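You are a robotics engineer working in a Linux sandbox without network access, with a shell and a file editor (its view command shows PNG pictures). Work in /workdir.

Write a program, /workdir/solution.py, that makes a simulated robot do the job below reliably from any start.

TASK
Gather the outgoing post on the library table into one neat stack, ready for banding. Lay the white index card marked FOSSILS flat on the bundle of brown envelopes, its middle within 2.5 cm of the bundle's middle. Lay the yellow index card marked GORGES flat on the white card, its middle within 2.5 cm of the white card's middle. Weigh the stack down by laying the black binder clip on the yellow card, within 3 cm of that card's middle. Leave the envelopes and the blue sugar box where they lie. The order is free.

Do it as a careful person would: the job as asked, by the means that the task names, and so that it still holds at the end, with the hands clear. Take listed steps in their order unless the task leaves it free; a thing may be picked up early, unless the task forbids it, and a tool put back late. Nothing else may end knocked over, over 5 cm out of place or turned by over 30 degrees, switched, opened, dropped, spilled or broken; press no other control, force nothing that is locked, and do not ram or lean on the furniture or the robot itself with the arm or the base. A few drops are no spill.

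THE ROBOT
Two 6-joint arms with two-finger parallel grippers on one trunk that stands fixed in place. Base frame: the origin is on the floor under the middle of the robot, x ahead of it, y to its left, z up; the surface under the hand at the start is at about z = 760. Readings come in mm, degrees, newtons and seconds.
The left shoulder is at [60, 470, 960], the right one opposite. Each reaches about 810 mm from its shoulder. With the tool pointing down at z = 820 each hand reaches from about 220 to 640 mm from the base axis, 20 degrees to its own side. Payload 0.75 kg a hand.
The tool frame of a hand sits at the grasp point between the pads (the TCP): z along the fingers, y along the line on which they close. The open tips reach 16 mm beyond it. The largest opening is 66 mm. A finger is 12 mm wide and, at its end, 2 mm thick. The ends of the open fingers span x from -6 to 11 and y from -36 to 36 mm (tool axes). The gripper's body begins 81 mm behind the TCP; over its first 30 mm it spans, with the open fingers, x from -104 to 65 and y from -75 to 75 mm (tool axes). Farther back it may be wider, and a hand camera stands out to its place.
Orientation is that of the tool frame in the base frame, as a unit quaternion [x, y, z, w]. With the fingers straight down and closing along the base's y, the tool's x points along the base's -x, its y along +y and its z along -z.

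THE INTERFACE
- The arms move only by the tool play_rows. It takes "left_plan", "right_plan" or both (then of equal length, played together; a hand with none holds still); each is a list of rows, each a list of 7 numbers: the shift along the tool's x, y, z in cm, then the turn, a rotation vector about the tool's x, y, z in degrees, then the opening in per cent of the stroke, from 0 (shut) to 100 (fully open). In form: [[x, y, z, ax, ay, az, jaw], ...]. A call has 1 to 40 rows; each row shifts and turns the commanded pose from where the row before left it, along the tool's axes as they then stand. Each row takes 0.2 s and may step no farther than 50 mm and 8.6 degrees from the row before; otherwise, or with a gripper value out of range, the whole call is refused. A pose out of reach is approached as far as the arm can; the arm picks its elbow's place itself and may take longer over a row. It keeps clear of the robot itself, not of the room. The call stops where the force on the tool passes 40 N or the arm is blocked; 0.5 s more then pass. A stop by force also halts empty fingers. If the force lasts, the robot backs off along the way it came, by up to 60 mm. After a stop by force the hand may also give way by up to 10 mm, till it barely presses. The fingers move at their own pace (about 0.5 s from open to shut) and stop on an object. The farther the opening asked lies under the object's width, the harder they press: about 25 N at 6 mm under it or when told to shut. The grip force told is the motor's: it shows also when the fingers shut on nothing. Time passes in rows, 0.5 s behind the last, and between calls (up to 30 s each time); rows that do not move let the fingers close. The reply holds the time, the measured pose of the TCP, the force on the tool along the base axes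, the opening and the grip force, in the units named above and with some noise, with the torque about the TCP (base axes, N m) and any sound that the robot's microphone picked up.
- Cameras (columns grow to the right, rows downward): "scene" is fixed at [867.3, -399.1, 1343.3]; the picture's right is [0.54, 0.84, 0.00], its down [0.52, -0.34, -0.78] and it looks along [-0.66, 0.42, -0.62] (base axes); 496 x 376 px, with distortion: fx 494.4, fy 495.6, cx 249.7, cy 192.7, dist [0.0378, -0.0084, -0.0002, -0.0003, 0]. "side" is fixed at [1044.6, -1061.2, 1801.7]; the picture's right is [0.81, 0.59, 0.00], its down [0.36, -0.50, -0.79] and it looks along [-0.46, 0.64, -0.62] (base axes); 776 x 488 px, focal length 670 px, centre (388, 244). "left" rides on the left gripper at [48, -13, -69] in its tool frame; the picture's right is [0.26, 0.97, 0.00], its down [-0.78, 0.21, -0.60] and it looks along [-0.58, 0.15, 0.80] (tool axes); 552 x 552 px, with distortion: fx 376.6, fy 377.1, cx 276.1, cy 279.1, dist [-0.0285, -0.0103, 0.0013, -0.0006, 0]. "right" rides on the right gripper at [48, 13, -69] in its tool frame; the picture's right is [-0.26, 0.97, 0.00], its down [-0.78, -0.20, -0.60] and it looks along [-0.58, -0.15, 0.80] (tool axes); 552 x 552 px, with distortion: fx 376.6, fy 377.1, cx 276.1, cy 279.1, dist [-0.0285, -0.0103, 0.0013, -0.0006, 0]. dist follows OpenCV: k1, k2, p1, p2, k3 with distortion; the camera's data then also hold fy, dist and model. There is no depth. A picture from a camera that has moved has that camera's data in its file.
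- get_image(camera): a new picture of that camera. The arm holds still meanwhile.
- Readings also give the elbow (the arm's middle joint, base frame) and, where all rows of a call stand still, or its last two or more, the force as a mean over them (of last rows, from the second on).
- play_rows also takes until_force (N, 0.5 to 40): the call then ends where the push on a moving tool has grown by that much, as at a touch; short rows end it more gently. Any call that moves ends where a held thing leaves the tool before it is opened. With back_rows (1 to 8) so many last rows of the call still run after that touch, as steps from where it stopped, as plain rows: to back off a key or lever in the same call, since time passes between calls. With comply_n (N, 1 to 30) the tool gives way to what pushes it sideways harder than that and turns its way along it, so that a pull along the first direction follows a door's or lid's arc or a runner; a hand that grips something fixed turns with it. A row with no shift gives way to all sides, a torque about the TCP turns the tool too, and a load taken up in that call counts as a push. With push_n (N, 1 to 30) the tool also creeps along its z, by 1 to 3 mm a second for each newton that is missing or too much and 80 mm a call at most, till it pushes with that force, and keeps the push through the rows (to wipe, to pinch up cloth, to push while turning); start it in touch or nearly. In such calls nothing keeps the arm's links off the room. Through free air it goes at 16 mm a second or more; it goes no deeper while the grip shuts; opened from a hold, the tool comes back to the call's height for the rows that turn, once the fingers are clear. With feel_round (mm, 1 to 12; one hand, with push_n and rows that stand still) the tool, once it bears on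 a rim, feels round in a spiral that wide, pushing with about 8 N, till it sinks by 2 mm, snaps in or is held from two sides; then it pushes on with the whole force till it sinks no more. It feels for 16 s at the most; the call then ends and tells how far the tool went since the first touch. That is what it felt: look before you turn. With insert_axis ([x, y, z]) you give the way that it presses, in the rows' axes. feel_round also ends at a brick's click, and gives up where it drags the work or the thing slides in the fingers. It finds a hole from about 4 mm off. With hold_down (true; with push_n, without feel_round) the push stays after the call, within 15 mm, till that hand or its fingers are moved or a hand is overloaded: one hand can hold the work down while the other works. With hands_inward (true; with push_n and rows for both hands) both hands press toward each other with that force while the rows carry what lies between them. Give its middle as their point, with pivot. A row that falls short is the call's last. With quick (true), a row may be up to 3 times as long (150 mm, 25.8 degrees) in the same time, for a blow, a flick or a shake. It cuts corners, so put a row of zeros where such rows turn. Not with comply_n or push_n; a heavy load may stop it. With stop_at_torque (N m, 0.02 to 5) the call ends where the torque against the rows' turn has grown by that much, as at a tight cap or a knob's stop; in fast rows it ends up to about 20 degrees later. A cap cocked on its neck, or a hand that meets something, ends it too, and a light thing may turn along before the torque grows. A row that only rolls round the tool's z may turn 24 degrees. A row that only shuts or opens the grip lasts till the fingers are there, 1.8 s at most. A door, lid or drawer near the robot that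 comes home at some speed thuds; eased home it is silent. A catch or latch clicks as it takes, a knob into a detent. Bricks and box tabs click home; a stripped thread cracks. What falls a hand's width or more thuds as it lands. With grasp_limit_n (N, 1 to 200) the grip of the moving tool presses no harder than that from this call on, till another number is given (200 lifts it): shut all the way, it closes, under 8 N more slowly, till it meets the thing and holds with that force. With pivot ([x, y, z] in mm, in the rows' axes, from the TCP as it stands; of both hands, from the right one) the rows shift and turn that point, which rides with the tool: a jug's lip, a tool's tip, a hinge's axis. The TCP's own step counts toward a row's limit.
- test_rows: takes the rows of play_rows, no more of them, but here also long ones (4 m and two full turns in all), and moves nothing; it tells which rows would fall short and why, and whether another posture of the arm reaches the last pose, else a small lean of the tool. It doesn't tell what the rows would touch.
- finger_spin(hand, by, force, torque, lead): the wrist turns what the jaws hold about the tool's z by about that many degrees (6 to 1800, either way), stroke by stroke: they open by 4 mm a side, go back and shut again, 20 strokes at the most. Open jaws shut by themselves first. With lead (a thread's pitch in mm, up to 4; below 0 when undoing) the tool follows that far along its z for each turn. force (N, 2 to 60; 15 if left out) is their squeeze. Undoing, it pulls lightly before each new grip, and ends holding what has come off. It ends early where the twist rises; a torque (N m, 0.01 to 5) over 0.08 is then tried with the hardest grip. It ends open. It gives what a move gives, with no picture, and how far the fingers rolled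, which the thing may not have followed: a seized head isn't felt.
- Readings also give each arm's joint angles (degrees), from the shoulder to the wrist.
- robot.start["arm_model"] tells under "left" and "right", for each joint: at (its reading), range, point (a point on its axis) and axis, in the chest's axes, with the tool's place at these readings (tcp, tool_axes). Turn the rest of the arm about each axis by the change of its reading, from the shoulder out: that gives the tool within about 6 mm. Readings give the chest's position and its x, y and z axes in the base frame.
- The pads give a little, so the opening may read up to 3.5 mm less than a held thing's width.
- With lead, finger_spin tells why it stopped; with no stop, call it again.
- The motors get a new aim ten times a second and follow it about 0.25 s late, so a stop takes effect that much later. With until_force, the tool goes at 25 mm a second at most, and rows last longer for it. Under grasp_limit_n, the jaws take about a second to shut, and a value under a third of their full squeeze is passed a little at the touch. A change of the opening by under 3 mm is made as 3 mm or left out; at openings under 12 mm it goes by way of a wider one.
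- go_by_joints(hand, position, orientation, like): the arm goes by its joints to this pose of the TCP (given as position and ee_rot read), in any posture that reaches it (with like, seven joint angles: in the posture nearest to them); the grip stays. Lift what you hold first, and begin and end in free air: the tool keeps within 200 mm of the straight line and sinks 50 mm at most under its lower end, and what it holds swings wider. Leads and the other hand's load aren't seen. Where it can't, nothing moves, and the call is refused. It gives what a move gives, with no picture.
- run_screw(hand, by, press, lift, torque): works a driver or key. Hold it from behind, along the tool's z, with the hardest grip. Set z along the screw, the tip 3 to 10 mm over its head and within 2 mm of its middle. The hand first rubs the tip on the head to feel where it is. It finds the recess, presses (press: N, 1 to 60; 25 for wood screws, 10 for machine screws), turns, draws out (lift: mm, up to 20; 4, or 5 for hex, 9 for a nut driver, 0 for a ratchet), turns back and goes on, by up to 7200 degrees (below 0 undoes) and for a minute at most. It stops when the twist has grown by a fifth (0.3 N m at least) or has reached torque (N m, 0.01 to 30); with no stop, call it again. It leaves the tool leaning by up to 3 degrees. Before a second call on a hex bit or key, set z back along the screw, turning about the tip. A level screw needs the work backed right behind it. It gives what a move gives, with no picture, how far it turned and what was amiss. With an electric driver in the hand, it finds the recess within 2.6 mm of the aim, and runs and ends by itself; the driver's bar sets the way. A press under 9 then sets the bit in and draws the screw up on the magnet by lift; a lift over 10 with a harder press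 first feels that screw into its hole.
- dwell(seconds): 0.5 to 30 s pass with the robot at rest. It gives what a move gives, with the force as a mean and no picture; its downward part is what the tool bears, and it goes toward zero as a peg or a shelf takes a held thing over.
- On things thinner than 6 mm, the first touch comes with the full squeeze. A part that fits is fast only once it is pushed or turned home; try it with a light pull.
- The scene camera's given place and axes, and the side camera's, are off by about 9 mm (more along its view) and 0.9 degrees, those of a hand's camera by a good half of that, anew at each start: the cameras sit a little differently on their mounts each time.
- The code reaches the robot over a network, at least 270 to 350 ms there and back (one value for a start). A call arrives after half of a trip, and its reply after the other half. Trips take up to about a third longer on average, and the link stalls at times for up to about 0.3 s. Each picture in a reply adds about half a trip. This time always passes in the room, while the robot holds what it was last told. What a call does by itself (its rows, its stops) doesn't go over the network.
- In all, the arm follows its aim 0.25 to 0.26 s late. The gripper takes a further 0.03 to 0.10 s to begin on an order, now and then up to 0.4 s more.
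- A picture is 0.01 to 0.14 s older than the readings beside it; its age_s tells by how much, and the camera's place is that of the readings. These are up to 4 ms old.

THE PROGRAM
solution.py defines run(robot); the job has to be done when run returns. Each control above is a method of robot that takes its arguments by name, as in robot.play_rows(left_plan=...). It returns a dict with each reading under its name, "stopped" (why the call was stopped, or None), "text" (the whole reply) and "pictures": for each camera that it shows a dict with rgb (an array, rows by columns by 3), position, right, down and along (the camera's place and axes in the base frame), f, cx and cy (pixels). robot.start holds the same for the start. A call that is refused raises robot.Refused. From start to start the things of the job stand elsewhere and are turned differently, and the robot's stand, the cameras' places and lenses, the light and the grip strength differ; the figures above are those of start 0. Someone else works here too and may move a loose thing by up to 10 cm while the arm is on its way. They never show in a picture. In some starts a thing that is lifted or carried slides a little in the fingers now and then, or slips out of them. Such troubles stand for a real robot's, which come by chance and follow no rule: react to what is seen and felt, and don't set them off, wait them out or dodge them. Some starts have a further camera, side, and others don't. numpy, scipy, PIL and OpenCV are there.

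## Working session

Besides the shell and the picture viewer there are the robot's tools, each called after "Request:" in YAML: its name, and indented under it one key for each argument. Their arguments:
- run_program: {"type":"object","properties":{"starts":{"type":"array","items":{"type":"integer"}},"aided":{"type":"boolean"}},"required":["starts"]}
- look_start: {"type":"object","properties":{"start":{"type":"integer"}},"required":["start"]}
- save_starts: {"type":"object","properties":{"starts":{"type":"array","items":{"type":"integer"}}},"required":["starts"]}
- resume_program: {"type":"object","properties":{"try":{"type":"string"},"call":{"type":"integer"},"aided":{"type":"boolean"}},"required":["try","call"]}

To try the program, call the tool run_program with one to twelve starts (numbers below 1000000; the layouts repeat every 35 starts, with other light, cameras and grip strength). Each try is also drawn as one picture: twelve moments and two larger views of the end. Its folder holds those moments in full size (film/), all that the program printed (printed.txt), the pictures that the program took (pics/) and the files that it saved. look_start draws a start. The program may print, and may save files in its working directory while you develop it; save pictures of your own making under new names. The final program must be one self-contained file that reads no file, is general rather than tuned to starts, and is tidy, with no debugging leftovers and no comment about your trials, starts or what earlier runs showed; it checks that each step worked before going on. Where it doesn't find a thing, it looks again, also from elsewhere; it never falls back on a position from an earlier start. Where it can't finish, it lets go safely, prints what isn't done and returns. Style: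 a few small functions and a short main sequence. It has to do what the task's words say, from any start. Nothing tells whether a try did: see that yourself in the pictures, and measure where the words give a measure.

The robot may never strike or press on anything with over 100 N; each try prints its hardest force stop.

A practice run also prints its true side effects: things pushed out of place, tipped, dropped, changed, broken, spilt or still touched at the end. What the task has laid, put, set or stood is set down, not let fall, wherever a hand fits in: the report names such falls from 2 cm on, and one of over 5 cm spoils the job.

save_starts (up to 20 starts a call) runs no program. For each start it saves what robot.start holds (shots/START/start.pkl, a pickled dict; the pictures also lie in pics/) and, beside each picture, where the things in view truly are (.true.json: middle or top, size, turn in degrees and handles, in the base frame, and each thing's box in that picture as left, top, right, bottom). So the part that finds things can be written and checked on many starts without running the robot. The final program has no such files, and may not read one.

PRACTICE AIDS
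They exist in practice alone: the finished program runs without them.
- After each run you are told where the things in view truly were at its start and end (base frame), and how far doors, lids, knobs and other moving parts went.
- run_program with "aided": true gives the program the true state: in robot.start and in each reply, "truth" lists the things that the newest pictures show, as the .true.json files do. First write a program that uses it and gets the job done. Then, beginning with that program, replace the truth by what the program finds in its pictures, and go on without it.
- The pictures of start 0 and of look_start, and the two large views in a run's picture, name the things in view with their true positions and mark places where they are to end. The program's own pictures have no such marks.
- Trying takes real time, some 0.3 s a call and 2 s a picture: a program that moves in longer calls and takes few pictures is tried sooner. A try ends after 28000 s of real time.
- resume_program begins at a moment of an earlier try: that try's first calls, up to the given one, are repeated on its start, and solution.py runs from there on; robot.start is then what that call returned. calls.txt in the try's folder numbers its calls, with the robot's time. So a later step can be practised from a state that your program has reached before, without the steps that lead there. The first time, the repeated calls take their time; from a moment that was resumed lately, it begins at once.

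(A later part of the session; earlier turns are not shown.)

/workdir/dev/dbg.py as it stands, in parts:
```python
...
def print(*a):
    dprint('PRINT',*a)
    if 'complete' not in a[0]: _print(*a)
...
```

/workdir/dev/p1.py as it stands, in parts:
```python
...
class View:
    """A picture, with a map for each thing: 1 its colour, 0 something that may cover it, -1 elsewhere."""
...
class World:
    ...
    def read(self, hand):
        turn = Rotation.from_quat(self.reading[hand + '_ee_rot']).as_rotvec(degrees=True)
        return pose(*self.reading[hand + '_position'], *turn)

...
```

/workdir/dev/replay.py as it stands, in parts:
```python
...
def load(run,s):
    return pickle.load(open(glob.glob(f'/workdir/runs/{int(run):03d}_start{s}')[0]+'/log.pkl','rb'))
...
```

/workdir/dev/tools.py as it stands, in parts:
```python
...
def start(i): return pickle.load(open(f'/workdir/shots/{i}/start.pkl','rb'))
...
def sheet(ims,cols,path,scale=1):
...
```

```bash
cd /workdir/dev && cat dbg.py fault.py rep.sh; cat t15.py
```

```text
# ---------------------------------------------------------------- DEBUG
import pickle, time
np.set_printoptions(suppress=True, linewidth=220, precision=1)
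import builtins
DBG=open('dbg.txt','w')
def dprint(*a): builtins.print(*a,file=DBG,flush=True)
LOG=[]
def _yaw(T): return np.degrees(np.arctan2(T[1,0],T[0,0]))
def _f(T): return '(%.0f,%.0f,%.0f;%.0f)'%(*T[:3,3],_yaw(T))
class Spy:
    def __init__(s,robot): s.r=robot; s.start=robot.start; s.Refused=robot.Refused; s.seen={}; s.note(robot.start); LOG.append(('start',{},robot.start))
    def note(s,r):
        for th in r.get('truth') or []:
            if th['name'] in('index card','binder clip','bundle of envelopes','sugar box'):
                k=(th['name'],tuple(np.round(np.array(th['centre'])/2)),round(th['yaw']/2))
                if k not in s.seen:
                    s.seen[k]=1; dprint('      TRUE',th['name'],np.array(th['centre']).astype(int),int(th['yaw']),'tilt',th.get('tilt'))
    def __getattr__(s,n):
        def f(**kw):
            r=getattr(s.r,n)(**kw); LOG.append((n,kw,r)); s.note(r)
            for line in r.get('text','').splitlines():
                if not line.startswith(('stops so far','left_','right_','left joints','right joints','time_s','chest')) and n!='get_image' and line.strip(): dprint('   TEXT',len(LOG)-1,line[:160])
            return r
        return f
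_observe=World.observe
def observe(s,camera,name):
    fr=s.frames.get(name); sh=_observe(s,camera,name)
    if sh: OBS.append(f'{camera[:2]}.{name[:2]}{min(9,int(sh*10))}'+('!' if s.frames.get(name) is not fr else ''))
    if s.frames.get(name) is not fr: dprint('  JUMP',camera,name,_f(s.where(name)))
    return sh
OBS=[]; World.observe=observe
_look=World.look
def look(s,*a):
    b={h:s.tool(h) for h in HANDS}; OBS.clear(); r=_look(s,*a)
    if OBS: dprint(f'  look#{len(LOG)-1}',' '.join(OBS),'|',' '.join(n[:2]+_f(s.where(n)) for n in sorted(r) if n in s.frames),'| dTCP',*[h[0]+str((s.tool(h)-b[h])[:3,3]) for h in HANDS if norm((s.tool(h)-b[h])[:3,3])>1.5])
    return r
World.look=look
def _wrap(cls,name,fmt):
    g=getattr(cls,name)
    def f(s,*a,**k):
        r=g(s,*a,**k); dprint(f'  {name}#{len(LOG)-1}',s.hand,fmt(s,*a)); return r
    setattr(cls,name,f)
_e=lambda s,G,*a:f'{s.now()[:3,3]} err{parts(inv(pose(*G[:3,3]))@s.now()@inv(G)@pose(*G[:3,3]))} q{s.world.joints(s.hand).astype(int)}'
_wrap(Arm,'travel',_e); _wrap(Arm,'reach',_e); _wrap(Arm,'grip',lambda s,j:f'{j} gap {s.gap()} at {s.now()[:3,3]}')
def _fn(name,after=lambda *a:None):
    g=globals()[name]
    def f(*a,**k):
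        dprint('>',name,*[x for x in a if isinstance(x,str)]); r=g(*a,**k); after(r,*a); return r
    globals()[name]=f
_fn('plan_card',lambda r,w,n,b:dprint('  PLAN',r[0].hand[0],*r[1:],'oh %.0f'%overhang(w,n)))
_fn('plan_clip',lambda r,w,*a:dprint('  PLAN',r[0].hand[0],r[1][:3,2],r[3]))
for _n in ('take_card','lay_card','slide_card','find'): _fn(_n)
_grip=Arm.grip
def grip(s,j):
    for n in CARDS:
        if j==15 and s.world.frames[n][1]==s.hand: dprint('  DEPTH %.0f'%((inv(s.world.where(n))@s.now()@PAD)[0,3]+63.5),s.gap())
    _grip(s,j)
Arm.grip=grip
_print=print
def print(*a):
    dprint('PRINT',*a)
    if 'complete' not in a[0]: _print(*a)
_run=run
def run(robot):
    try: _run(Spy(robot))
    except Exception:
        import traceback; dprint(traceback.format_exc()); _print('CRASH')
    finally: pickle.dump(LOG,open('log.pkl','wb')); dprint('cpu',round(time.process_time()))

FAULTS={(422, -175): 'white_off', (385, -149): 'yellow_off', (370, -211): 'pushed', (385, -155): 'drop_hover', (361, -136): 'drop_box', (473, -213): 'drop_clip'}
_run2=run
def run(robot):
    b=[t['centre'] for t in robot.start['truth'] if t['name']=='bundle of envelopes'][0]
    fault=[FAULTS.get((round(b[0]),round(b[1])))]; dprint('PRINT FAULT',fault)
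    G=globals(); ls,mc,tc,ss=G['lay_steps'],G['move_card'],G['take_card'],G['set_steps']; cur=[None]
    def lay_steps(base,*a):
        if (fault[0],cur[0])==('white_off','white'): base=base@pose(32,14)
        if (fault[0],cur[0])==('yellow_off','yellow'): base=base@pose(20,-14)
        return ls(base,*a)
    def move_card(w,n,base):
        cur[0]=n
        if fault[0]=='pushed':
            fault[0]=None; return slide_card(w,n,facing(w.where(n))@pose(25,5,rz=-10))
        mc(w,n,base)
        if fault[0]==n+'_off': fault[0]=None
    def drop(arm):
        fault[0]=None; arm.play([[0]*6+[100]]*3); arm.play([[0]*6+[0]]*3); raise Stuck('injected slip')
    def take_card(arm,*a):
        tc(arm,*a)
        if fault[0]=='drop_box': arm.move([(pose(0,-30)@arm.now(),0)]); drop(arm)
    rc=Arm.reach; mv=Arm.move
    def reach(s,g,j,*a):
        rc(s,g,j,*a)
        if fault[0]=='drop_hover' and j==0: drop(s)
    def move(s,steps,mm=30):
        if fault[0]=='drop_clip' and mm==25 and s.world.frames.get('clip',(0,0))[1]:
            mv(s,[(between(s.now(),steps[0][0],1e-1*apart(s.now(),steps[0][0]),90)[3],0)],mm); drop(s)
        mv(s,steps,mm)
    Arm.reach=reach; Arm.move=move
    G.update(lay_steps=lay_steps,take_card=take_card,STACK=tuple((*x[:3],move_card if x[3] is mc else x[3]) for x in STACK))
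    _run2(robot)
for d in /workdir/runs/$(printf %03d $1)_start*; do echo "== ${d##*_}"; grep -E "${2:-DEPTH|PLAN|PRINT|JUMP|TEXT|Error|slide_card}" $d/dbg.txt | sed 's/true-est.*pad-true/pad/' | cut -c1-170 | tr -s ' ' | tr '\n' ';'; echo; done
import sys,time
from tools import *
exec(open('p1.py').read()+open('p2.py').read()+open('p3.py').read())
np.set_printoptions(suppress=True,linewidth=200,precision=1)
class R:
    Refused=KeyError
def truth(i):
    T=things(i); o={}
    for k,v in T.items(): o[k]=pose(*v['centre'][:2],TABLE+HEIGHT[k]+54*(k in CARDS),rz=v['yaw']+(90 if k=='box' else 0))
    o['clip']=o['clip']@pose(0,-16.5)
    return o
def setup(i,true=True):
    r=R(); r.start=start(i); w=World(r); w.arms=[Arm(w,h) for h in HANDS]
    if true:
        for k,T in truth(i).items(): w.put(k,T,LYING)
    else:
        for n in ('yellow','white','bundle'): find(w,n)
        w.guess_box()
    return w
def one(i,true=True):
    w=setup(i,true); out=f'{i:2d} '; t0=time.time()
    if not true:
        t=truth(i); out+=' '.join(f'{norm((w.where(n)-t[n])[:2,3]):.0f}' for n in ('yellow','white','bundle','box'))+f' c{norm((w.where("scene")[:3,3]+w.where("scene")[:3,2]*(TABLE-w.where("scene")[2,3])/w.where("scene")[2,2]-t["yellow"][:3,3])[:2]):.0f} | '; w.put('clip',t['clip'],LYING)
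    try:
        for n,b in (('white','bundle'),('yellow','white')):
            a,bend,sc,lay=plan_card(w,n,b); T=lay_steps(w.where(b),card_grip(a,n,*sc[:2]),*lay)[1][0]
            out+=f'{a.hand[0]}{bend:+d} {sc} {lay} h{np.degrees(np.arctan2(T[1,2],T[0,2])):.0f} | '.replace(', ',',')
            w.put(n,w.where(b)@pose(z=2,rz=lay[0]),LYING)
        a,g,h,j,sp=plan_clip(w,'yellow'); out+=str(sp); out+=f'{a.hand[0]} {np.degrees(np.arccos(-g[2,2])):.0f} {j}'
    except Stuck as e: out+=str(e)
    return out+f' {time.time()-t0:.0f}s'
if __name__=='__main__':
    for i in list(map(int,sys.argv[1:])) or range(35): print(one(i,False),flush=True)
```

```bash
cd /workdir/dev && export OMP_NUM_THREADS=1 OPENBLAS_NUM_THREADS=1; head -50 ../runs/014_start6/dbg.txt | cut -c1-220; python3 - <<'E'
import pickle,numpy as np
np.set_printoptions(suppress=True,linewidth=200,precision=1)
L=pickle.load(open('/workdir/runs/014_start6/log.pkl','rb'))
for i in range(1,18):
    n,kw,r=L[i]
    if n=='get_image': continue
    print(i,n,{k:(np.round(v,1).tolist() if k!='hand' and 'plan' not in k else (len(v) if 'plan' in k else v)) for k,v in kw.items()})
    print('   ',r['left_position'],r['left_joint angles'],r['left_ft_force'],r['left_elbow'],r['stopped'])
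print(L[14][2]['text'])
E
```

```text
PRINT FAULT ['pushed']
      TRUE index card [470  75 815] 0 tilt 0
      TRUE bundle of envelopes [ 370 -211  767] 67 tilt 0
      TRUE index card [470 -15 815] 0 tilt 0
      TRUE binder clip [274  52 768] 20 tilt 0
      TRUE sugar box [483  40 787] -90 tilt 0
  look#0 ri.fi7 le.fi7 |  | dTCP
> find yellow
  look#0 sc.ye9 si.ye7 | ye(466,-8,816;0) | dTCP
> find white
  look#0 sc.wh8 si.wh7 le.wh7 | wh(466,78,816;1) | dTCP l[-4.5 -4.8 -1.1]
> find bundle
  look#0 si.bu9 sc.bu9 ri.bu4 | bu(367,-210,774;68) | dTCP r[ 6.  -2.1  1.7] l[-1.4 -1.7 -0.1]
  look#0 sc.bo6 si.bo1 le.bo2 | bo(475,38,814;1) | dTCP
> find white
> slide_card white
  travel#1 right [ 300.9 -399.8 1078.3] err[ 0.9  0.2 -1.7 -0.5  0.4 -0.2] q[  6 -25 112  13  87 -64]
  travel#2 left [463.3  78.9 902.8] err[-1.7  1.2 -4.3  0.5  0.4 -0.2] q[ 43  48  44   0  88 134]
  look#3 le.wh8 le.bo3 | bo(479,34,814;0) wh(468,71,815;1) | dTCP r[ 0.8 -2.1 -0.1] l[ 3.8  1.  -1.6]
  reach#6 left [468.6  74.  866.4] err[ 0.6 -0.7  4.2 -0.5 -0.3  0. ] q[ 43  50  46   0  84 135]
  look#7 le.wh6 le.bo2 | bo(480,33,814;1) wh(469,70,816;1) | dTCP l[-0.8  0.2  1.3]
  reach#8 left [467.9  73.3 840.6] err[-0.5 -0.8  1.4  0.1 -0.2 -0.4] q[ 43  53  46   0  82 135]
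      TRUE index card [480  78 815] -6 tilt 0
> find white
  look#13 sc.bu9 sc.ye9 sc.wh3 sc.bo4 si.bu9 si.ye9 si.wh7 si.bo2 ri.bu9 ri.ye9 ri.wh7 ri.bo1 le.wh8 le.bo2 | bo(478,29,814;1) bu(371,-221,774;68) wh(477,68,815;-5) ye(468,-24,816;1) | dTCP r[ 1.1 -0.4 -1.6] l[-2.  -3.3 
> find white
> slide_card white
   TEXT 14 stops so far: 1, the hardest at 40 N
   TEXT 14 stopped (left hand): the force on the tool passed its limit at 40 N (the readings are from after the stop); the commanded pose is now the measured one
PRINT Trouble: stopped (left hand): the force on the tool passed its limit at 40 N (the readings are from after the stop); the commanded pose is now the measured one
> find white
  look#18 sc.bu9 sc.ye9 sc.wh4 sc.bo4 si.bu9 si.ye9 si.wh7 si.bo2 ri.bu9 ri.ye9 ri.wh7 ri.bo1 le.wh8 le.bo2 | bo(479,29,814;1) bu(371,-221,773;68) wh(478,69,815;-5) ye(469,-24,816;1) | dTCP
> slide_card white
   TEXT 19 stops so far: 1, the hardest at 40 N
  travel#19 left [477.9  73.4 906.4] err[-0.   0.9 -0.6  0.2  0.1 -0.1] q[ 42  54  31   0  96 128]
  look#20 le.wh7 le.bo1 | bo(479,29,814;1) wh(478,69,815;-5) | dTCP
   TEXT 21 stops so far: 1, the hardest at 40 N
  reach#21 left [478.1  72.7 861.9] err[ 0.1  0.1 -0.1 -0.1 -0.   0. ] q[ 42  54  40   0  87 128]
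  look#22 le.wh6 le.bo1 | bo(479,29,814;1) wh(478,68,815;-5) | dTCP
   TEXT 23 stops so far: 1, the hardest at 40 N
  reach#23 left [478.4  72.7 837.4] err[ 0.4  0.2 -1.8 -0.1 -0.1 -0. ] q[ 42  55  42   0  83 128]
      TRUE index card [474  77 815] -3 tilt 0
   TEXT 24 stops so far: 1, the hardest at 40 N
> find white
  look#28 sc.bu9 sc.ye9 sc.wh5 sc.bo6 si.bu9 si.ye7 si.wh7 si.bo2 ri.bu9 ri.ye9 ri.wh8 ri.bo1 le.wh8 le.bo1 | bo(479,29,814;1) bu(372,-221,773;68) wh(472,68,815;-2) ye(469,-23,816;1) | dTCP
> find white
> plan_card white bundle
  PLAN r -1 (35, 0, 24) (0, 30) oh 15
> take_card white
   TEXT 29 stops so far: 1, the hardest at 40 N
1 go_by_joints {'hand': 'right', 'position': [293.7, -395.9, 1082.0], 'like': [6.0, -25.5, 0.0, 112.6, 14.3, 87.6, -65.2], 'orientation': [-0.6, 0.8, 0.1, 0.1]}
    [393.4, 141.4, 963.0] [44.6, 23.7, 0.0, 75.5, 0.1, 81.7, 44.5] [-5.0, 3.8, -3.0] [185.0, 347.0, 1211.0] None
2 go_by_joints {'hand': 'left', 'position': [473.3, 87.0, 912.0], 'like': [43.0, 48.0, 0.0, 43.4, -0.2, 88.9, 134.9], 'orientation': [0.7, -0.7, 0.0, -0.0]}
    [469.7, 88.1, 904.5] [43.1, 48.1, 0.0, 44.1, -0.2, 88.7, 134.8] [-10.5, 8.6, 1.0] [252.0, 289.9, 1115.9] None
4 play_rows {'left_plan': 4}
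    [471.1, 83.7, 861.3] [43.3, 51.5, 0.0, 46.1, -0.3, 83.9, 135.1] [-15.6, 15.5, 0.9] [258.1, 283.8, 1099.9] None
5 play_rows {'left_plan': 1}
    [470.5, 84.0, 862.6] [43.3, 51.5, 0.0, 45.8, -0.2, 84.4, 135.1] [-2.2, 4.1, -8.3] [258.1, 283.8, 1099.9] None
6 play_rows {'left_plan': 1}
    [471.4, 82.2, 869.7] [43.4, 50.6, 0.0, 46.0, -0.2, 84.0, 135.0] [10.8, -9.3, -4.7] [256.1, 285.0, 1103.9] None
8 play_rows {'left_plan': 3}
    [471.6, 81.3, 842.6] [43.5, 53.1, 0.0, 46.4, -0.4, 82.0, 135.1] [2.9, -1.6, 4.7] [259.9, 279.9, 1091.9] None
9 play_rows {'left_plan': 21}
    [493.6, 92.0, 907.3] [41.2, 56.5, 0.0, 27.6, -0.2, 97.7, 123.0] [-26.6, 22.6, -5.7] [273.0, 284.0, 1076.2] None
14 go_by_joints {'hand': 'left', 'position': [484.0, 82.1, 938.0], 'like': [42.5, 54.2, 0.0, 31.4, -0.3, 95.9, 129.0], 'orientation': [-0.7, 0.7, -0.0, 0.0]}
    [483.0, 84.6, 906.9] [42.5, 54.4, 0.0, 31.7, -0.4, 95.6, 128.4] [9.1, -8.5, 2.7] [264.9, 282.0, 1085.8] stopped (left hand): the force on the tool passed its limit at 40 N (the readings are from after the stop); the commanded pose is now the measured one
time_s: 24.1
left_position: [483.0, 84.6, 906.9]
left_ee_rot: [-0.682, 0.731, 0.014, 0.002]
left_ft_force: [9.1, -8.5, 2.7]
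left_torque: [0.12, 0.32, 0.01]
left_finger_gap: 46.3
left_grip_force: 0.3
left_joint angles: [42.5, 54.4, 0.0, 31.7, -0.4, 95.6, 128.4]
left_elbow: [264.9, 282.0, 1085.8]
right_position: [296.7, -395.3, 1077.6]
right_ee_rot: [-0.576, 0.807, 0.084, 0.098]
right_ft_force: [-2.2, 0.6, -1.6]
right_torque: [0.02, -0.15, -0.04]
right_finger_gap: 66.0
right_grip_force: 0.1
right_joint angles: [6.3, -25.2, 0.0, 112.6, 14.0, 87.5, -64.8]
right_elbow: [-14.1, -478.1, 1257.0]
chest position: [0.1, 0.0, 960.1]
chest axes: [[1.0, 0.0, 0.0], [0.0, 1.0, 0.0], [0.0, 0.0, 1.0]]
stops so far: 1, the hardest at 40 N
stopped (left hand): the force on the tool passed its limit at 40 N (the readings are from after the stop); the commanded pose is now the measured one
```

```bash
cd /workdir/dev && cat ../runs/014_start5/dbg.txt | cut -c1-200 | sed -n 20,120p
```

```text
  travel#2 right [336.2 162.7 894.7] err[ 0.5 -1.  -5.4 -0.6  0.2 -0.1] q[ 74  48  70  86 -29  26]
  look#3 ri.ye9 ri.wh6 ri.bo2 | bo(431,162,814;-1) wh(419,200,815;-1) ye(419,111,816;-0) | dTCP r[-4.3  1.2 -3. ]
  reach#4 right [351.3 179.4 839.4] err[-0.5 -1.  -1.4 -0.3  0.4 -0. ] q[ 73  58  61  83 -29  29]
  look#5 ri.ye6 ri.wh8 ri.bo2 | bo(431,161,814;-1) wh(419,200,815;-1) ye(418,111,816;-1) | dTCP r[-1.3  0.6  0.7]
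  reach#7 right [377.7 191.7 829.4] err[-0.9  0.1 -1.3  0.   0.2 -0.1] q[ 71  64  51  89 -26  20]
      TRUE index card [427 206 840] 0 tilt 24
      TRUE index card [426 204 865] 0 tilt 24
> lay_card white bundle
      TRUE index card [ 385 -143  879] 9 tilt 30
      TRUE index card [ 383 -145  872] 9 tilt 31
      TRUE index card [ 383 -146  868] 8 tilt 31
  reach#12 right [ 331.6 -171.7  898.3] err[ 0.7 -1.3 -2.1 -0.2  0.1 -0.1] q[ 44   7 148  -9 -44 112]
      TRUE index card [ 382 -146  868] 8 tilt 31
  look#15 sc.bu6 sc.wh7 si.bu6 si.wh8 le.bu9 le.wh7 | bu(379,-151,774;7) wh(379,-147,870;8) | dTCP l[-1.2 -1.6  2.7]
      TRUE index card [ 377 -148  819] 8 tilt 31
      TRUE index card [ 380 -147  819] 8 tilt 30
      TRUE index card [ 382 -150  817] 8 tilt 30
  reach#18 right [ 330.5 -174.6  846.9] err[ 1.5 -0.8 -0.8  0.  -0.3  0.1] q[ 44  21 148  -6 -59 108]
      TRUE index card [ 383 -150  817] 8 tilt 30
      TRUE index card [ 384 -151  817] 7 tilt 30
  look#21 sc.bu7 sc.wh8 si.bu6 si.wh8 le.bu8 le.wh6 | bu(379,-151,774;7) wh(379,-152,820;7) | dTCP
      TRUE index card [ 382 -150  806] 8 tilt 30
  reach#22 right [ 330.2 -174.3  835.3] err[ 1.5 -0.8  0.5  0.   0.1 -0.3] q[ 45  25 148  -5 -62 108]
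  DEPTH 15 1.7
      TRUE index card [ 382 -150  803] 8 tilt 27
  grip#23 right 15 gap 9.7 at [ 330.3 -174.2  835.1]
      TRUE index card [ 381 -149  775] 7 tilt 0
> find white
  look#29 sc.bu9 sc.ye9 sc.wh9 sc.bo5 si.bu9 si.ye9 si.wh9 si.bo5 ri.bu8 ri.wh8 le.bu8 le.ye9 le.wh9 le.bo3 | bo(429,162,814;-0) bu(379,-151,773;7) wh(376,-151,777;7) ye(417,111,816;-0) | dTCP r[-1.7 
> find yellow
> plan_card yellow white
  PLAN r -1 (35, 0, 24) (0, 30) oh 20
> take_card yellow
  travel#30 right [331.2  76.3 896.1] err[ 0.9 -1.6 -4.6 -0.3  0.3 -0. ] q[ 73  36  94  70 -36  47]
  look#31 ri.ye9 ri.bo1 | bo(430,162,814;-0) ye(417,111,816;-0) | dTCP
  reach#32 right [348.6  92.  841.3] err[ 0.   0.   0.2  0.3  0.2 -0. ] q[ 72  46  88  63 -37  54]
  look#33 ri.ye9 ri.bo1 | bo(430,163,814;-2) ye(417,111,816;-0) | dTCP
  reach#34 right [373.9 102.2 830.2] err[-1.  -0.2 -0.8 -0.   0.2  0.2] q[ 69  50  82  63 -34  52]
      TRUE index card [427 116 837] 0 tilt 22
      TRUE index card [427 114 865] 0 tilt 23
> lay_card yellow white
      TRUE index card [ 405 -157  884] 7 tilt 30
      TRUE index card [ 402 -159  875] 7 tilt 30
  reach#38 right [ 346.6 -181.5  906.1] err[-0.4 -0.9  2.   0.4 -0.1 -0. ] q[ 44   5 147  -1 -40 106]
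  look#41 sc.bu7 sc.wh5 sc.ye8 si.bu6 si.ye8 le.bu8 le.wh8 le.ye4 | bu(379,-151,773;7) wh(376,-151,777;7) ye(398,-161,877;6) | dTCP
      TRUE index card [ 398 -161  820] 8 tilt 30
  reach#42 right [ 343.8 -183.8  850.8] err[-1.  -0.3 -0.8 -0.2  0.3  0.3] q[ 44  19 148  -2 -54 105]
  look#45 sc.bu6 sc.wh3 sc.ye8 si.bu6 si.ye8 le.bu7 le.ye7 | bu(379,-151,773;7) wh(376,-151,777;7) ye(394,-162,821;7) | dTCP
      TRUE index card [ 402 -160  811] 7 tilt 29
      TRUE index card [ 403 -160  810] 7 tilt 29
      TRUE index card [ 400 -160  809] 7 tilt 29
  reach#48 right [ 345.3 -183.2  839. ] err[-0.3  0.7 -0.2 -0.1 -0.1  0.1] q[ 44  23 147  -1 -58 105]
  DEPTH 14 1.7
      TRUE index card [ 400 -160  805] 8 tilt 29
  grip#49 right 15 gap 9.7 at [ 345.1 -183.4  839.8]
      TRUE index card [ 404 -160  778] 8 tilt 0
> find yellow
  look#55 sc.bu7 sc.ye9 sc.wh5 sc.bo6 si.bu7 si.ye9 si.wh5 si.bo5 ri.bu6 ri.ye8 ri.wh5 le.bu7 le.ye9 le.wh4 le.bo5 | bo(430,164,814;-2) bu(379,-151,773;7) wh(376,-151,777;7) ye(399,-162,779;8) | dTCP
> find yellow
> slide_card yellow
  travel#56 right [ 396.9 -158.7  868.3] err[-1.4 -1.1 -2.4 -0.1  0.2 -0.1] q[ 42  27  88   0  63 -57]
  look#57 ri.ye9 ri.bo3 | bo(431,164,814;-2) ye(400,-161,779;8) | dTCP r[-2.  -0.1 -1.2]
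  reach#58 right [ 399.  -158.4  824.2] err[-0.3 -1.1 -1.5 -0.2  0.1  0.2] q[ 42  31  90   0  56 -57]
  look#59 ri.bo1 | bo(431,164,814;-2) | dTCP
PRINT Trouble: the yellow card is not where it was
> find yellow
  look#64 sc.bu7 sc.ye9 sc.wh5 sc.bo6 si.bu6 si.ye9 si.bo5 ri.bu8 ri.ye9 ri.bo5 le.bu7 le.ye9 le.bo5 | bo(430,164,814;-2) bu(379,-151,773;7) wh(376,-151,777;7) ye(399,-162,779;8) | dTCP
> slide_card yellow
  travel#65 right [ 398.9 -158.7  869.2] err[ 0.2 -1.1 -1.6 -0.1  0.1 -0.2] q[ 42  27  88   0  63 -57]
  look#66 ri.ye9 ri.bo3 | bo(430,164,814;-2) ye(400,-161,779;8) | dTCP
  reach#67 right [ 398.6 -157.7  824.5] err[-0.5 -0.3 -1.4 -0.1  0.1  0.1] q[ 42  31  90   0  56 -57]
  look#68 ri.bo1 | bo(430,164,814;-2) | dTCP
PRINT Trouble: the yellow card is not where it was
> find yellow
  look#73 sc.bu7 sc.ye9 sc.wh5 sc.bo6 si.bu6 si.ye9 si.bo6 ri.bu8 ri.ye9 ri.bo3 le.bu7 le.ye9 le.bo6 | bo(430,164,814;-1) bu(379,-151,772;7) wh(376,-151,777;7) ye(399,-161,779;8) | dTCP
> slide_card yellow
  travel#74 right [ 398.6 -158.3  869.7] err[-0.2 -0.8 -1.2 -0.2  0.2 -0.2] q[ 42  27  88   0  63 -56]
  look#75 ri.ye9 ri.bo3 | bo(431,165,814;-2) ye(400,-161,779;8) | dTCP r[-0.1  0.4 -1.7]
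  reach#76 right [ 399.5 -156.7  825.2] err[ 0.3  0.6 -0.8  0.   0.   0.1] q[ 42  31  90   0  56 -57]
  look#77 ri.bo1 | bo(431,165,814;-2) | dTCP
PRINT Trouble: the yellow card is not where it was
> find yellow
  look#82 sc.bu7 sc.ye9 sc.wh5 sc.bo6 si.bu7 si.ye9 si.bo6 ri.bu8 ri.ye9 ri.bo1 le.bu7 le.ye8 le.bo6 | bo(430,165,814;-1) bu(380,-151,772;7) wh(377,-151,777;7) ye(400,-161,779;8) | dTCP
> slide_card yellow
  travel#83 right [ 399.7 -158.5  869.8] err[ 0.5 -1.  -1.2 -0.1 -0.1  0.1] q[ 42  27  88   0  63 -57]
  look#84 ri.ye8 ri.bo3 | bo(431,165,814;-1) ye(400,-161,779;8) | dTCP r[-0.9  0.7 -1.3]
  reach#85 right [ 398.8 -157.1  824.4] err[-0.8  0.4 -1.7  0.   0.2 -0.4] q[ 42  31  90   0  56 -57]
  look#86 ri.bo1 | bo(431,165,814;-1) | dTCP
PRINT Trouble: the yellow card is not where it was
> find yellow
  look#91 sc.bu7 sc.ye9 sc.wh5 sc.bo6 si.bu6 si.ye9 si.bo5 ri.bu8 ri.ye9 ri.wh5 ri.bo2 le.bu7 le.ye8 le.bo6 | bo(431,165,814;-1) bu(380,-151,772;7) wh(377,-151,777;7) ye(400,-162,779;8) | dTCP
> slide_card yellow
  travel#92 right [ 399.1 -158.   869.7] err[-0.2 -0.5 -1.4 -0.3  0.3 -0.2] q[ 42  27  88   0  63 -57]
  look#93 ri.ye9 ri.bo3 | bo(431,165,814;-1) ye(400,-161,779;8) | dTCP
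  reach#94 right [ 399.8 -158.3  825.3] err[ 0.2 -0.8 -0.8  0.1 -0.   0.1] q[ 42  31  90   0  56 -57]
  look#95 ri.bo1 | bo(431,165,814;-1) | dTCP
PRINT Trouble: the yellow card is not where it was
> find yellow
  look#100 sc.bu7 sc.ye9 sc.wh5 sc.bo6 si.bu7 si.ye9 si.bo6 ri.bu7 ri.ye9 ri.bo1 le.bu7 le.ye8 le.bo6 | bo(431,165,814;-1) bu(380,-151,772;7) wh(377,-151,777;7) ye(400,-162,779;8) | dTCP
> slide_card yellow
  travel#101 right [ 399.3 -158.1  870. ] err[-0.2 -0.5 -1.1 -0.3  0.2  0.1] q[ 42  27  88   0  63 -57]
```

```bash
cd /workdir/dev && export OMP_NUM_THREADS=1 OPENBLAS_NUM_THREADS=1; python3 - <<'E'
import pickle,numpy as np,glob
np.set_printoptions(suppress=True,linewidth=200,precision=1)
rows=[]
for d in sorted(glob.glob('/workdir/runs/01[1-4]_start*')):
    try: L=pickle.load(open(d+'/log.pkl','rb'))
    except Exception as e: print(d,e); continue
    for i,(n,kw,r) in enumerate(L):
        if n in('get_image','start'): continue
        h=kw.get('hand') or ('left' if 'left_plan' in kw else 'right')
        q=r[h+'_joint angles']; rows.append((q[3],q[5],np.linalg.norm(r[h+'_ft_force']),q[1]))
R=np.array(rows)
for lo,hi in zip((0,20,25,30,35,40,45,50,60,80,120,150,160,170),(20,25,30,35,40,45,50,60,80,120,150,160,170,180)):
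    m=(R[:,0]>=lo)&(R[:,0]<hi)
    if m.any(): print(lo,hi,m.sum(),'median %.0f max %.0f'%(np.median(R[m,2]),R[m,2].max()))
E
(time python3 t15.py > /tmp/t15.txt) 2>&1 | grep real; cat /tmp/t15.txt
```

```text
0 20 1 median 2 max 2
20 25 1 median 11 max 11
25 30 9 median 18 max 35
30 35 5 median 13 max 34
35 40 10 median 10 max 34
40 45 30 median 15 max 37
45 50 36 median 16 max 33
50 60 70 median 20 max 30
60 80 176 median 17 max 26
80 120 459 median 14 max 22
120 150 187 median 12 max 17
150 160 51 median 12 max 16
160 170 1 median 12 max 12
real	2m43.443s
 0 1 1 6 4 c207 | r-1 (35,0,24) (0,30) h-49 | r-1 (35,0,24) (0,30) h-49 | Noner 0 100 1s
 1 3 3 3 6 c161 | r-1 (35,0,24) (0,30) h25 | r-1 (35,0,24) (0,30) h25 | Noner 0 100 1s
 2 6 7 6 11 c304 | r-1 (40,0,24) (20,30) h56 | r-1 (40,0,24) (0,30) h56 | Noner 0 100 3s
 3 11 11 10 14 c138 | r+1 (35,0,24) (190,45) h-48 | r+1 (35,0,24) (0,45) h-48 | Noner 15 100 2s
 4 3 4 4 4 c300 | r-1 (20,0,24) (160,30) h137 | r-1 (20,0,24) (0,30) h137 | Noner 8 100 3s
 5 5 6 3 8 c255 | r-1 (40,0,24) (0,30) h52 | r-1 (35,0,24) (0,30) h46 | Noner 0 100 1s
 6 4 5 3 9 c242 | r-1 (35,0,24) (0,30) h107 | r-1 (35,0,24) (0,30) h107 | Noner 0 100 1s
 7 10 11 10 17 c233 | l+1 (45,0,24) (0,30) h-114 | r-1 (20,14,24) (-10,45) h-47 | Noner 0 100 3s
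 8 9 10 8 14 c220 | l-1 (40,0,24) (-10,30) h-70 | l-1 (40,0,24) (0,30) h-70 | Noner 0 100 4s
 9 3 4 4 7 c313 | r-1 (35,0,24) (0,30) h24 | r-1 (35,0,24) (0,30) h24 | Noner 0 100 1s
10 3 3 4 10 c279 | r-1 (35,0,24) (0,30) h57 | r-1 (35,0,24) (0,30) h57 | Noner 15 100 1s
11 3 2 6 5 c186 | r-1 (35,0,34) (0,30) h94 | r-1 (35,0,24) (0,30) h94 | Noner 0 100 1s
12 4 5 4 15 c262 | l-1 (25,0,24) (-10,30) h-72 | l-1 (30,0,24) (0,30) h-77 | Noner 0 75 3s
13 13 14 12 16 c182 | r-1 (35,0,24) (20,30) h67 | r-1 (35,0,24) (0,30) h67 | Noner 14 64 2s
14 9 9 10 13 c150 | r-1 (35,0,24) (0,30) h44 | r-1 (35,0,24) (0,30) h44 | Noner 15 100 1s
15 3 4 4 4 c169 | r-1 (35,0,24) (0,30) h1 | r-1 (35,0,24) (0,30) h1 | Noner 0 100 2s
16 5 5 4 9 c166 | r-1 (35,0,24) (0,30) h10 | r-1 (35,0,24) (0,30) h10 | Noner 30 100 1s
17 13 14 13 16 c221 | r+1 (35,0,24) (190,45) h-43 | r+1 (35,0,24) (0,30) h-49 | [290   0   0]l 0 100 2s
18 2 1 3 3 c256 | r-1 (40,0,24) (10,30) h66 | r-1 (40,0,24) (0,30) h66 | Noner 15 100 1s
19 2 2 3 10 c250 | r-1 (20,14,44) (-30,45) h-39 | r-1 (20,14,44) (0,45) h-39 | Noner 0 100 5s
20 3 3 2 5 c250 | r-1 (35,0,24) (0,30) h40 | r-1 (35,0,24) (0,30) h40 | Noner 0 100 1s
21 8 8 8 15 c117 | r-1 (35,0,24) (0,30) h94 | r-1 (35,0,24) (0,30) h94 | Nonel 17 64 1s
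22 7 9 7 12 c312 | r-1 (35,0,24) (-20,30) h85 | r-1 (35,0,24) (0,30) h85 | Noner 0 100 2s
23 9 9 10 13 c257 | r-1 (40,0,24) (50,30) h80 | r-1 (40,0,24) (0,30) h80 | Noner 15 100 7s
24 2 2 3 10 c240 | r-1 (35,0,24) (0,30) h76 | r-1 (35,0,24) (0,30) h76 | Noner 0 100 1s
25 4 4 4 0 c252 | r-1 (25,0,44) (0,30) h87 | r-1 (30,14,44) (0,30) h92 | Noner 0 100 2s
26 5 6 7 9 c169 | r-1 (35,0,24) (0,30) h-1 | r-1 (35,0,24) (0,30) h-1 | Noner 0 100 1s
27 8 9 9 11 c218 | r-1 (35,0,24) (0,30) h122 | r-1 (35,0,24) (0,30) h122 | Noner 0 100 1s
28 7 8 6 12 c312 | r-1 (25,14,24) (150,30) h132 | r-1 (25,14,24) (0,30) h132 | Noner 15 100 5s
29 4 5 4 10 c287 | r-1 (35,0,24) (0,30) h31 | r-1 (35,0,24) (0,30) h31 | Noner 0 100 1s
30 6 7 4 11 c164 | r-1 (35,0,24) (0,30) h30 | r-1 (35,0,24) (0,30) h30 | Noner 0 100 1s
31 3 3 5 2 c281 | r-1 (40,0,24) (10,30) h70 | r-1 (40,0,24) (0,30) h70 | Noner 0 100 2s
32 2 2 3 7 c314 | l-1 (30,0,24) (0,30) h-76 | l-1 (35,0,24) (0,30) h-82 | Noner 8 100 3s
33 11 11 11 11 c142 | r-1 (35,0,24) (0,30) h55 | r-1 (35,0,24) (0,30) h55 | Noner 0 100 1s
34 3 2 5 6 c211 | r-1 (35,0,24) (0,30) h-2 | r-1 (35,0,24) (0,30) h-2 | Noner 14 75 1s
```

```bash
cd /workdir/dev && export OMP_NUM_THREADS=1 OPENBLAS_NUM_THREADS=1; python3 - <<'E'
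import pickle,numpy as np,glob
np.set_printoptions(suppress=True,linewidth=200,precision=1)
rows=[]
for d in sorted(glob.glob('/workdir/runs/01[1-4]_start*')):
    L=pickle.load(open(d+'/log.pkl','rb'))
    for i,(n,kw,r) in enumerate(L):
        if n in('get_image','start'): continue
        h=kw.get('hand') or ('left' if 'left_plan' in kw else 'right')
        q=r[h+'_joint angles']; f=np.linalg.norm(r[h+'_ft_force'])
        if f>27 or q[3]<36: print(d[-11:],i,n[:4],len(kw.get(h+'_plan',[])),h[0],np.delete(q,2).astype(int),np.array(r[h+'_ft_force']).astype(int),int(f),r[h+'_finger_gap'])
E
```

```text
/011_start3 8 play 5 r [ 73  61  52  91 -37  28] [ 8 25 -5] 27 1.9
012_start13 61 go_b 0 r [ 64  55  40  -3  82 -26] [-14 -32  -2] 35 66.0
012_start13 66 play 1 r [ 62  60  43  -4  72 -26] [-14 -28   2] 32 49.2
012_start13 67 play 2 r [ 62  61  41  -4  73 -26] [-13 -25   2] 28 31.9
012_start13 68 play 6 r [ 62  56  35  -4  84 -27] [-1 -5 -8] 10 31.9
/012_start2 70 play 2 r [ 64  61  43  11  65 -38] [-12 -25   2] 28 31.0
/012_start4 74 go_b 0 r [ 65  63  28 -19  88 -87] [ -5 -13   0] 14 66.1
/012_start4 76 play 5 r [ 65  68  25 -18  86 -82] [ -8 -15   3] 17 66.1
/012_start4 78 play 3 r [ 64  69  29 -19  82 -82] [-10 -17  13] 24 65.4
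/012_start4 79 play 1 r [ 64  70  27 -19  83 -82] [-16 -27  11] 34 66.1
/012_start4 80 play 1 r [ 64  70  27 -19  83 -82] [-5 -3 11] 13 66.1
/012_start4 81 play 2 r [ 64  69  28 -19  82 -82] [ 2 13 11] 18 30.8
/012_start4 82 play 6 r [ 63  67  19 -19  92 -85] [ 0  0 -2] 2 30.8
/012_start4 83 play 3 r [ 63  65  28 -19  85 -83] [ 8 20 -3] 22 30.8
/012_start4 84 play 2 r [ 63  65  27 -19  86 -83] [-4 -9 -4] 11 65.7
/012_start4 85 play 1 r [ 64  66  22 -19  90 -84] [-3 -8 -5] 10 65.7
/012_start7 56 go_b 0 r [ 70  54  42   0  82 -36] [-10 -30   0] 32 65.9
013_start13 55 go_b 0 r [ 66  52  46 -10  78 -18] [-11 -29  -1] 31 66.0
013_start13 59 play 4 r [ 65  58  49 -10  67 -24] [-12 -27   8] 31 42.4
013_start13 60 play 2 r [ 64  58  48 -10  67 -24] [-12 -26   5] 29 33.0
013_start19 6 play 4 r [ 75  59  49 128 -46   9] [ -8 -27   4] 28 66.1
013_start19 51 go_b 0 r [68 52 46  0 80 69] [-12 -28  -1] 31 66.1
013_start21 61 play 10 l [ 65  57  34   2  71 162] [-13  31  -1] 33 31.7
013_start21 65 play 1 l [ 65  60  41   2  63 162] [-14  32   2] 35 31.7
013_start21 69 play 6 l [ 64  50  49   2  65 161] [ 13 -29  -2] 32 65.9
013_start23 54 go_b 0 r [ 65  44  54  15  73 115] [-11 -25  -2] 28 66.0
/013_start4 58 play 1 r [ 58  52  54  -4  64 -90] [15 25 -4] 29 65.7
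/014_start1 62 go_b 0 r [ 60  57  36   1  89 -68] [-16 -30  -2] 34 65.8
/014_start1 67 play 1 r [ 60  61  41   1  79 -67] [-15 -26   2] 30 65.8
/014_start1 68 play 1 r [ 60  61  41   1  79 -67] [16 29 -6] 34 65.8
/014_start1 69 play 2 r [ 60  61  42   1  78 -67] [18 32  0] 37 31.0
014_start10 65 go_b 0 r [  63   56   40  -15   79 -113] [-14 -27   0] 30 65.5
014_start10 69 play 4 r [  61   65   36  -15   73 -113] [-14 -24   3] 28 65.5
014_start10 71 play 5 r [  61   60   31  -15   83 -115] [ 0 -1 -7] 7 30.8
014_start11 86 go_b 0 r [ 70  52  38   0  88 -72] [-10 -28  -4] 30 65.9
014_start11 91 play 1 r [ 71  56  47   0  76 -70] [-10 -25   0] 27 65.9
014_start11 93 play 7 r [ 71  53  33   0  92 -70] [ -7 -19  -5] 21 65.9
014_start11 98 go_b 0 r [ 70  52  48  -2  65 -79] [10 31 -2] 33 65.9
/014_start6 9 play 21 l [ 41  56  27   0  97 123] [-26  22  -5] 35 46.3
/014_start6 14 go_b 0 l [ 42  54  31   0  95 128] [ 9 -8  2] 12 46.3
/014_start6 19 go_b 0 l [ 42  54  31   0  96 128] [-4  4 -9] 11 46.3
```

```bash
cd /workdir/dev && export OMP_NUM_THREADS=1 OPENBLAS_NUM_THREADS=1; grep -n -A32 "find clip" ../runs/014_start10/dbg.txt | cut -c1-200 | head -50; ls ../runs/014_start10/pics | tr '\n' ' '; cat t24.py replay.py; python3 -c "
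from tools import *
s=start(0)
for j in s['arm_model']['right']['joints'] if isinstance(s['arm_model']['right'],dict) and 'joints' in s['arm_model']['right'] else [s['arm_model']['right']]: print(j)
"
```

```text
77:> find clip
78-  look#55 le.cl8 | cl(395,53,777;-90) | dTCP
79-> plan_clip yellow
80-  PLAN r [ 0.   0.5 -0.9] 100
81-  travel#56 right [353.5  51.1 839.2] err[ 0.2 -2.3 -6.4 -0.5  0.4 -0.4] q[ 68  52  54 -32  69  83]
82-  look#57 ri.cl8 | cl(395,53,777;-88) | dTCP
83-  reach#58 right [375.3  52.4 806.6] err[-0.8  0.   0.1  0.1  0.  -0.3] q[ 66  55  54 -33  63  81]
84-PRINT Trouble: the clip is not where it was
85:> find clip
86-  look#64 sc.bu9 sc.ye9 sc.bo4 si.bu9 si.ye9 si.bo5 ri.bo5 ri.cl8 le.bu6 le.ye8 le.bo5 le.cl8 | bo(485,36,814;0) bu(387,-149,772;19) cl(395,52,777;-88) ye(381,-149,778;20) | dTCP
87-> plan_clip yellow
88-  PLAN r [ 0.   0.3 -1. ] 100
89-  travel#65 right [366.8  50.  845.2] err[-1.1 -1.6 -6.1 -0.7  0.6  0. ] q[  63   56   40  -15   79 -113]
90-  look#66 ri.cl8 | cl(396,54,777;-88) | dTCP
91-  reach#67 right [380.2  53.1 807.5] err[-0.1 -0.  -0.3  0.1  0.1  0.1] q[  62   61   38  -15   75 -113]
92-  look#68 ri.cl8 | cl(396,53,777;-89) | dTCP
93-  reach#69 right [388.3  52.8 777.6] err[ 0.2 -0.3 -1.2 -0.1  0.1  0.1] q[  61   65   36  -15   73 -113]
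94-      TRUE binder clip [381  46 769] 91 tilt 0
95-  grip#70 right 0 gap 30.8 at [390.4  53.1 778. ]
96-      TRUE binder clip [382  46 847] 91 tilt 1
97-      TRUE binder clip [ 363 -153  855] 91 tilt 1
98-      TRUE binder clip [ 363 -153  854] 91 tilt 1
99-  look#74 sc.bu8 sc.ye9 ri.ye6 | bu(388,-149,772;19) ye(381,-149,778;20) | dTCP r[-0.1  0.7 -1.3]
100-      TRUE binder clip [ 361 -156  797] 92 tilt 1
101-  reach#75 right [ 372.4 -150.1  809.1] err[-0.8 -0.8  0.9  0.2  0.2  0.2] q[  49   26  104  -19   42 -116]
102-      TRUE binder clip [ 363 -155  787] 91 tilt 1
103-      TRUE index card [ 378 -155  778] 20 tilt 0
104-  grip#77 right 70 gap 45.8 at [ 373.9 -150.3  794.7]
105:> find clip
106-  look#82 sc.bu9 sc.ye9 sc.bo3 sc.cl6 si.bu7 si.ye8 si.bo5 si.cl5 ri.ye7 ri.cl9 le.bu6 le.ye6 le.cl5 | bo(485,36,814;0) bu(388,-149,772;19) cl(381,-149,794;-89) ye(381,-149,778;20) | dTCP
107-PRINT The stack is complete.
108-cpu 22
000_left.json 000_left.png 000_right.json 000_right.png 000_scene.json 000_scene.png 000_side.json 000_side.png 004_right.json 004_right.png 007_right.json 007_right.png 020_scene.json 020_scene.png 021_side.json 021_side.png 022_right.json 022_right.png 023_left.json 023_left.png 026_right.json 026_right.png 028_right.json 028_right.png 032_scene.json 032_scene.png 033_side.json 033_side.png 034_right.json 034_right.png 035_left.json 035_left.png 039_right.json 039_right.png 043_right.json 043_right.png 051_scene.json 051_scene.png 052_side.json 052_side.png 053_left.json 053_left.png 055_scene.json 055_scene.png 056_side.json 056_side.png 057_left.json 057_left.png 063_scene.json 063_scene.png 064_side.json 064_side.png 065_right.json 065_right.png 066_left.json 066_left.png 069_right.json 069_right.png 071_right.json 071_right.png 074_scene.json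 074_scene.png 075_side.json 075_side.png 076_right.json 076_right.png 077_left.json 077_left.png 080_right.json 080_right.png 082_right.json 082_right.png 088_scene.json 088_scene.png 089_right.json 089_right.png 095_scene.json 095_scene.png 096_side.json 096_side.png 097_right.json 097_right.png 098_left.json 098_left.png import sys,glob
from replay import *
rn,s=sys.argv[1:3]
src=open(glob.glob(f'/workdir/runs/{int(rn):03d}_start{s}')[0]+'/solution.py').read().split('# ---------------------------------------------------------------- DEBUG')[0]
exec(src); np.set_printoptions(suppress=True,linewidth=200,precision=1)
_m=Arm.move
def move(a,steps,mm=30):
    _m(a,steps,mm)
    if mm==11 and len(steps)==3:
        Bn=a.world.where('bundle'); f=FINGER+[0,33,0]; out=''
        for nm,P in (('finger',np.vstack([f,f*[1,-1,1]])),('body',GRIPPER_BODY)):
          for T in (steps[1][0],a.now()):
            L=apply(inv(Bn)@T,P); o=np.c_[abs(L[:,:2])-[111,56],L[:,2]]; d=norm(np.maximum(o,0),axis=1)+np.minimum(o.max(1),0); k=d.argmin()
            out+=f'{nm} {d[k]:.1f} at tool{P[k]} bundle{L[k]} | '
        print(out)
Arm.move=move
R=Replay(load(rn,s)); R.Refused=KeyError
try: globals()['run'](R)
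except End: pass
import sys,pickle,glob,os
def load(run,s):
    return pickle.load(open(glob.glob(f'/workdir/runs/{int(run):03d}_start{s}')[0]+'/log.pkl','rb'))
class End(Exception): pass
class Replay:
    Refused=End
    def __init__(s,L): s.L=L; s.i=0; s.start=L[0][2]
    def __getattr__(s,n):
        def f(**kw):
            s.i+=1
            if s.i>=len(s.L) or s.L[s.i][0]!=n: raise End(n,kw)
            return s.L[s.i][2]
        return f
{'at': [42.28, 14.35, 0.0, 82.77, 0.02, 83.68, 42.19], 'range': [[-175.0, 175.0], [-104.0, 70.0], [0.0, 0.0], [2.0, 178.0], [-175.0, 175.0], [-105.0, 126.0], [-175.0, 175.0]], 'point': [[60.0, -470.0, -48.0], [60.0, -470.0, 0.0], [60.0, -470.0, 0.0], [157.7, -381.2, 275.9], [304.5, -247.6, 251.1], [377.9, -180.9, 238.7], [376.8, -181.8, 134.0]], 'axis': [[0.0, 0.0, 1.0], [-0.6728, 0.7398, 0.0], [0.0, 0.0, 0.0], [-0.6728, 0.7398, 0.0], [0.7341, 0.6676, -0.124], [-0.6728, 0.7398, 0.0003], [-0.0106, -0.0092, -0.9999]], 'slides': [False, False, False, False, False, False, False], 'tcp': [375.9, -182.7, 39.0], 'tool_axes': [[-1.0, -0.0008, 0.0098], [-0.0009, 1.0, -0.0092], [-0.0098, -0.0092, -0.9999]]}
```

```bash
cd /workdir/dev && export OMP_NUM_THREADS=1 OPENBLAS_NUM_THREADS=1; cat sh.py; python3 sh.py 014/10 4 0.7 069 071 080 082
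```

```text
import sys; from tools import *
r=sys.argv[1].split('/'); d=glob.glob(f'/workdir/runs/{int(r[0]):03d}_'+(f'start{r[1]}' if len(r)>1 else '*'))[0]; cols=int(sys.argv[2]); sc=float(sys.argv[3])
ims=[]
for n in sys.argv[4:]:
    for f in sorted(glob.glob(f'{d}/pics/{n}*.png')):
        im=np.array(Image.open(f).convert('RGB'))
        if im.shape[1]>560: im=im[:,112:664].copy()
        cv2.putText(im,os.path.basename(f)[:-4],(5,18),0,.6,(0,255,0),2); ims.append(im)
sheet(ims,cols,'/tmp/a.png',sc)
```

View /tmp/a.png

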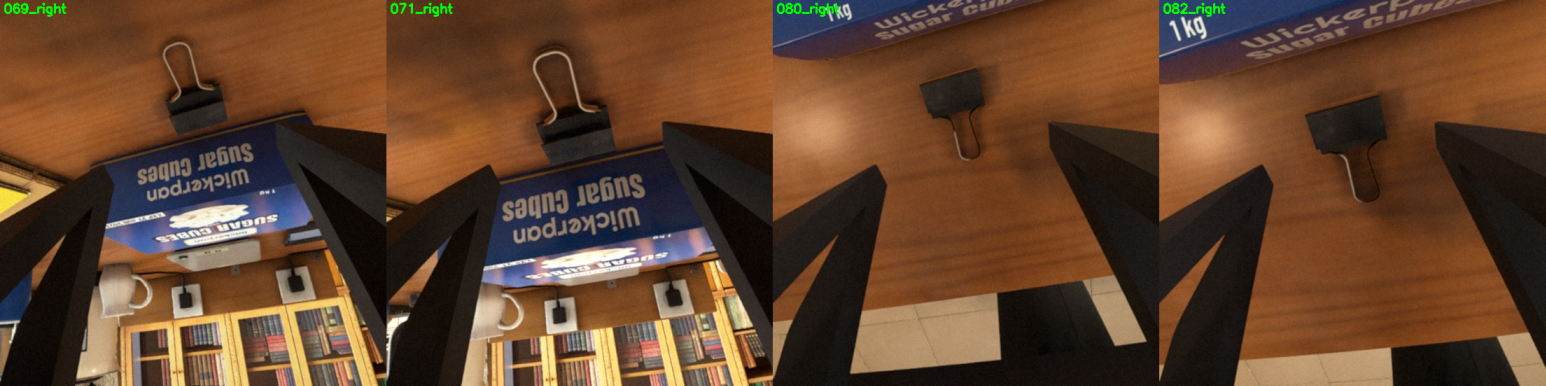

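```bash
cd /workdir/dev && export OMP_NUM_THREADS=1 OPENBLAS_NUM_THREADS=1; cat > t25.py <<'E'
from tools import *
from replay import load
exec(open('p1.py').read())
L=load(14,10)
ims=[]
for i in (57,59,66,68):
    p=L[i][2]['pictures']['right']; v=View(p)
    ims.append(np.repeat(((v.maps['clip']+1)*127).astype(np.uint8)[...,None],3,2))
sheet(ims,4,'/tmp/a.png',0.7)
E
python3 t25.py
```

```text
(no output)
```

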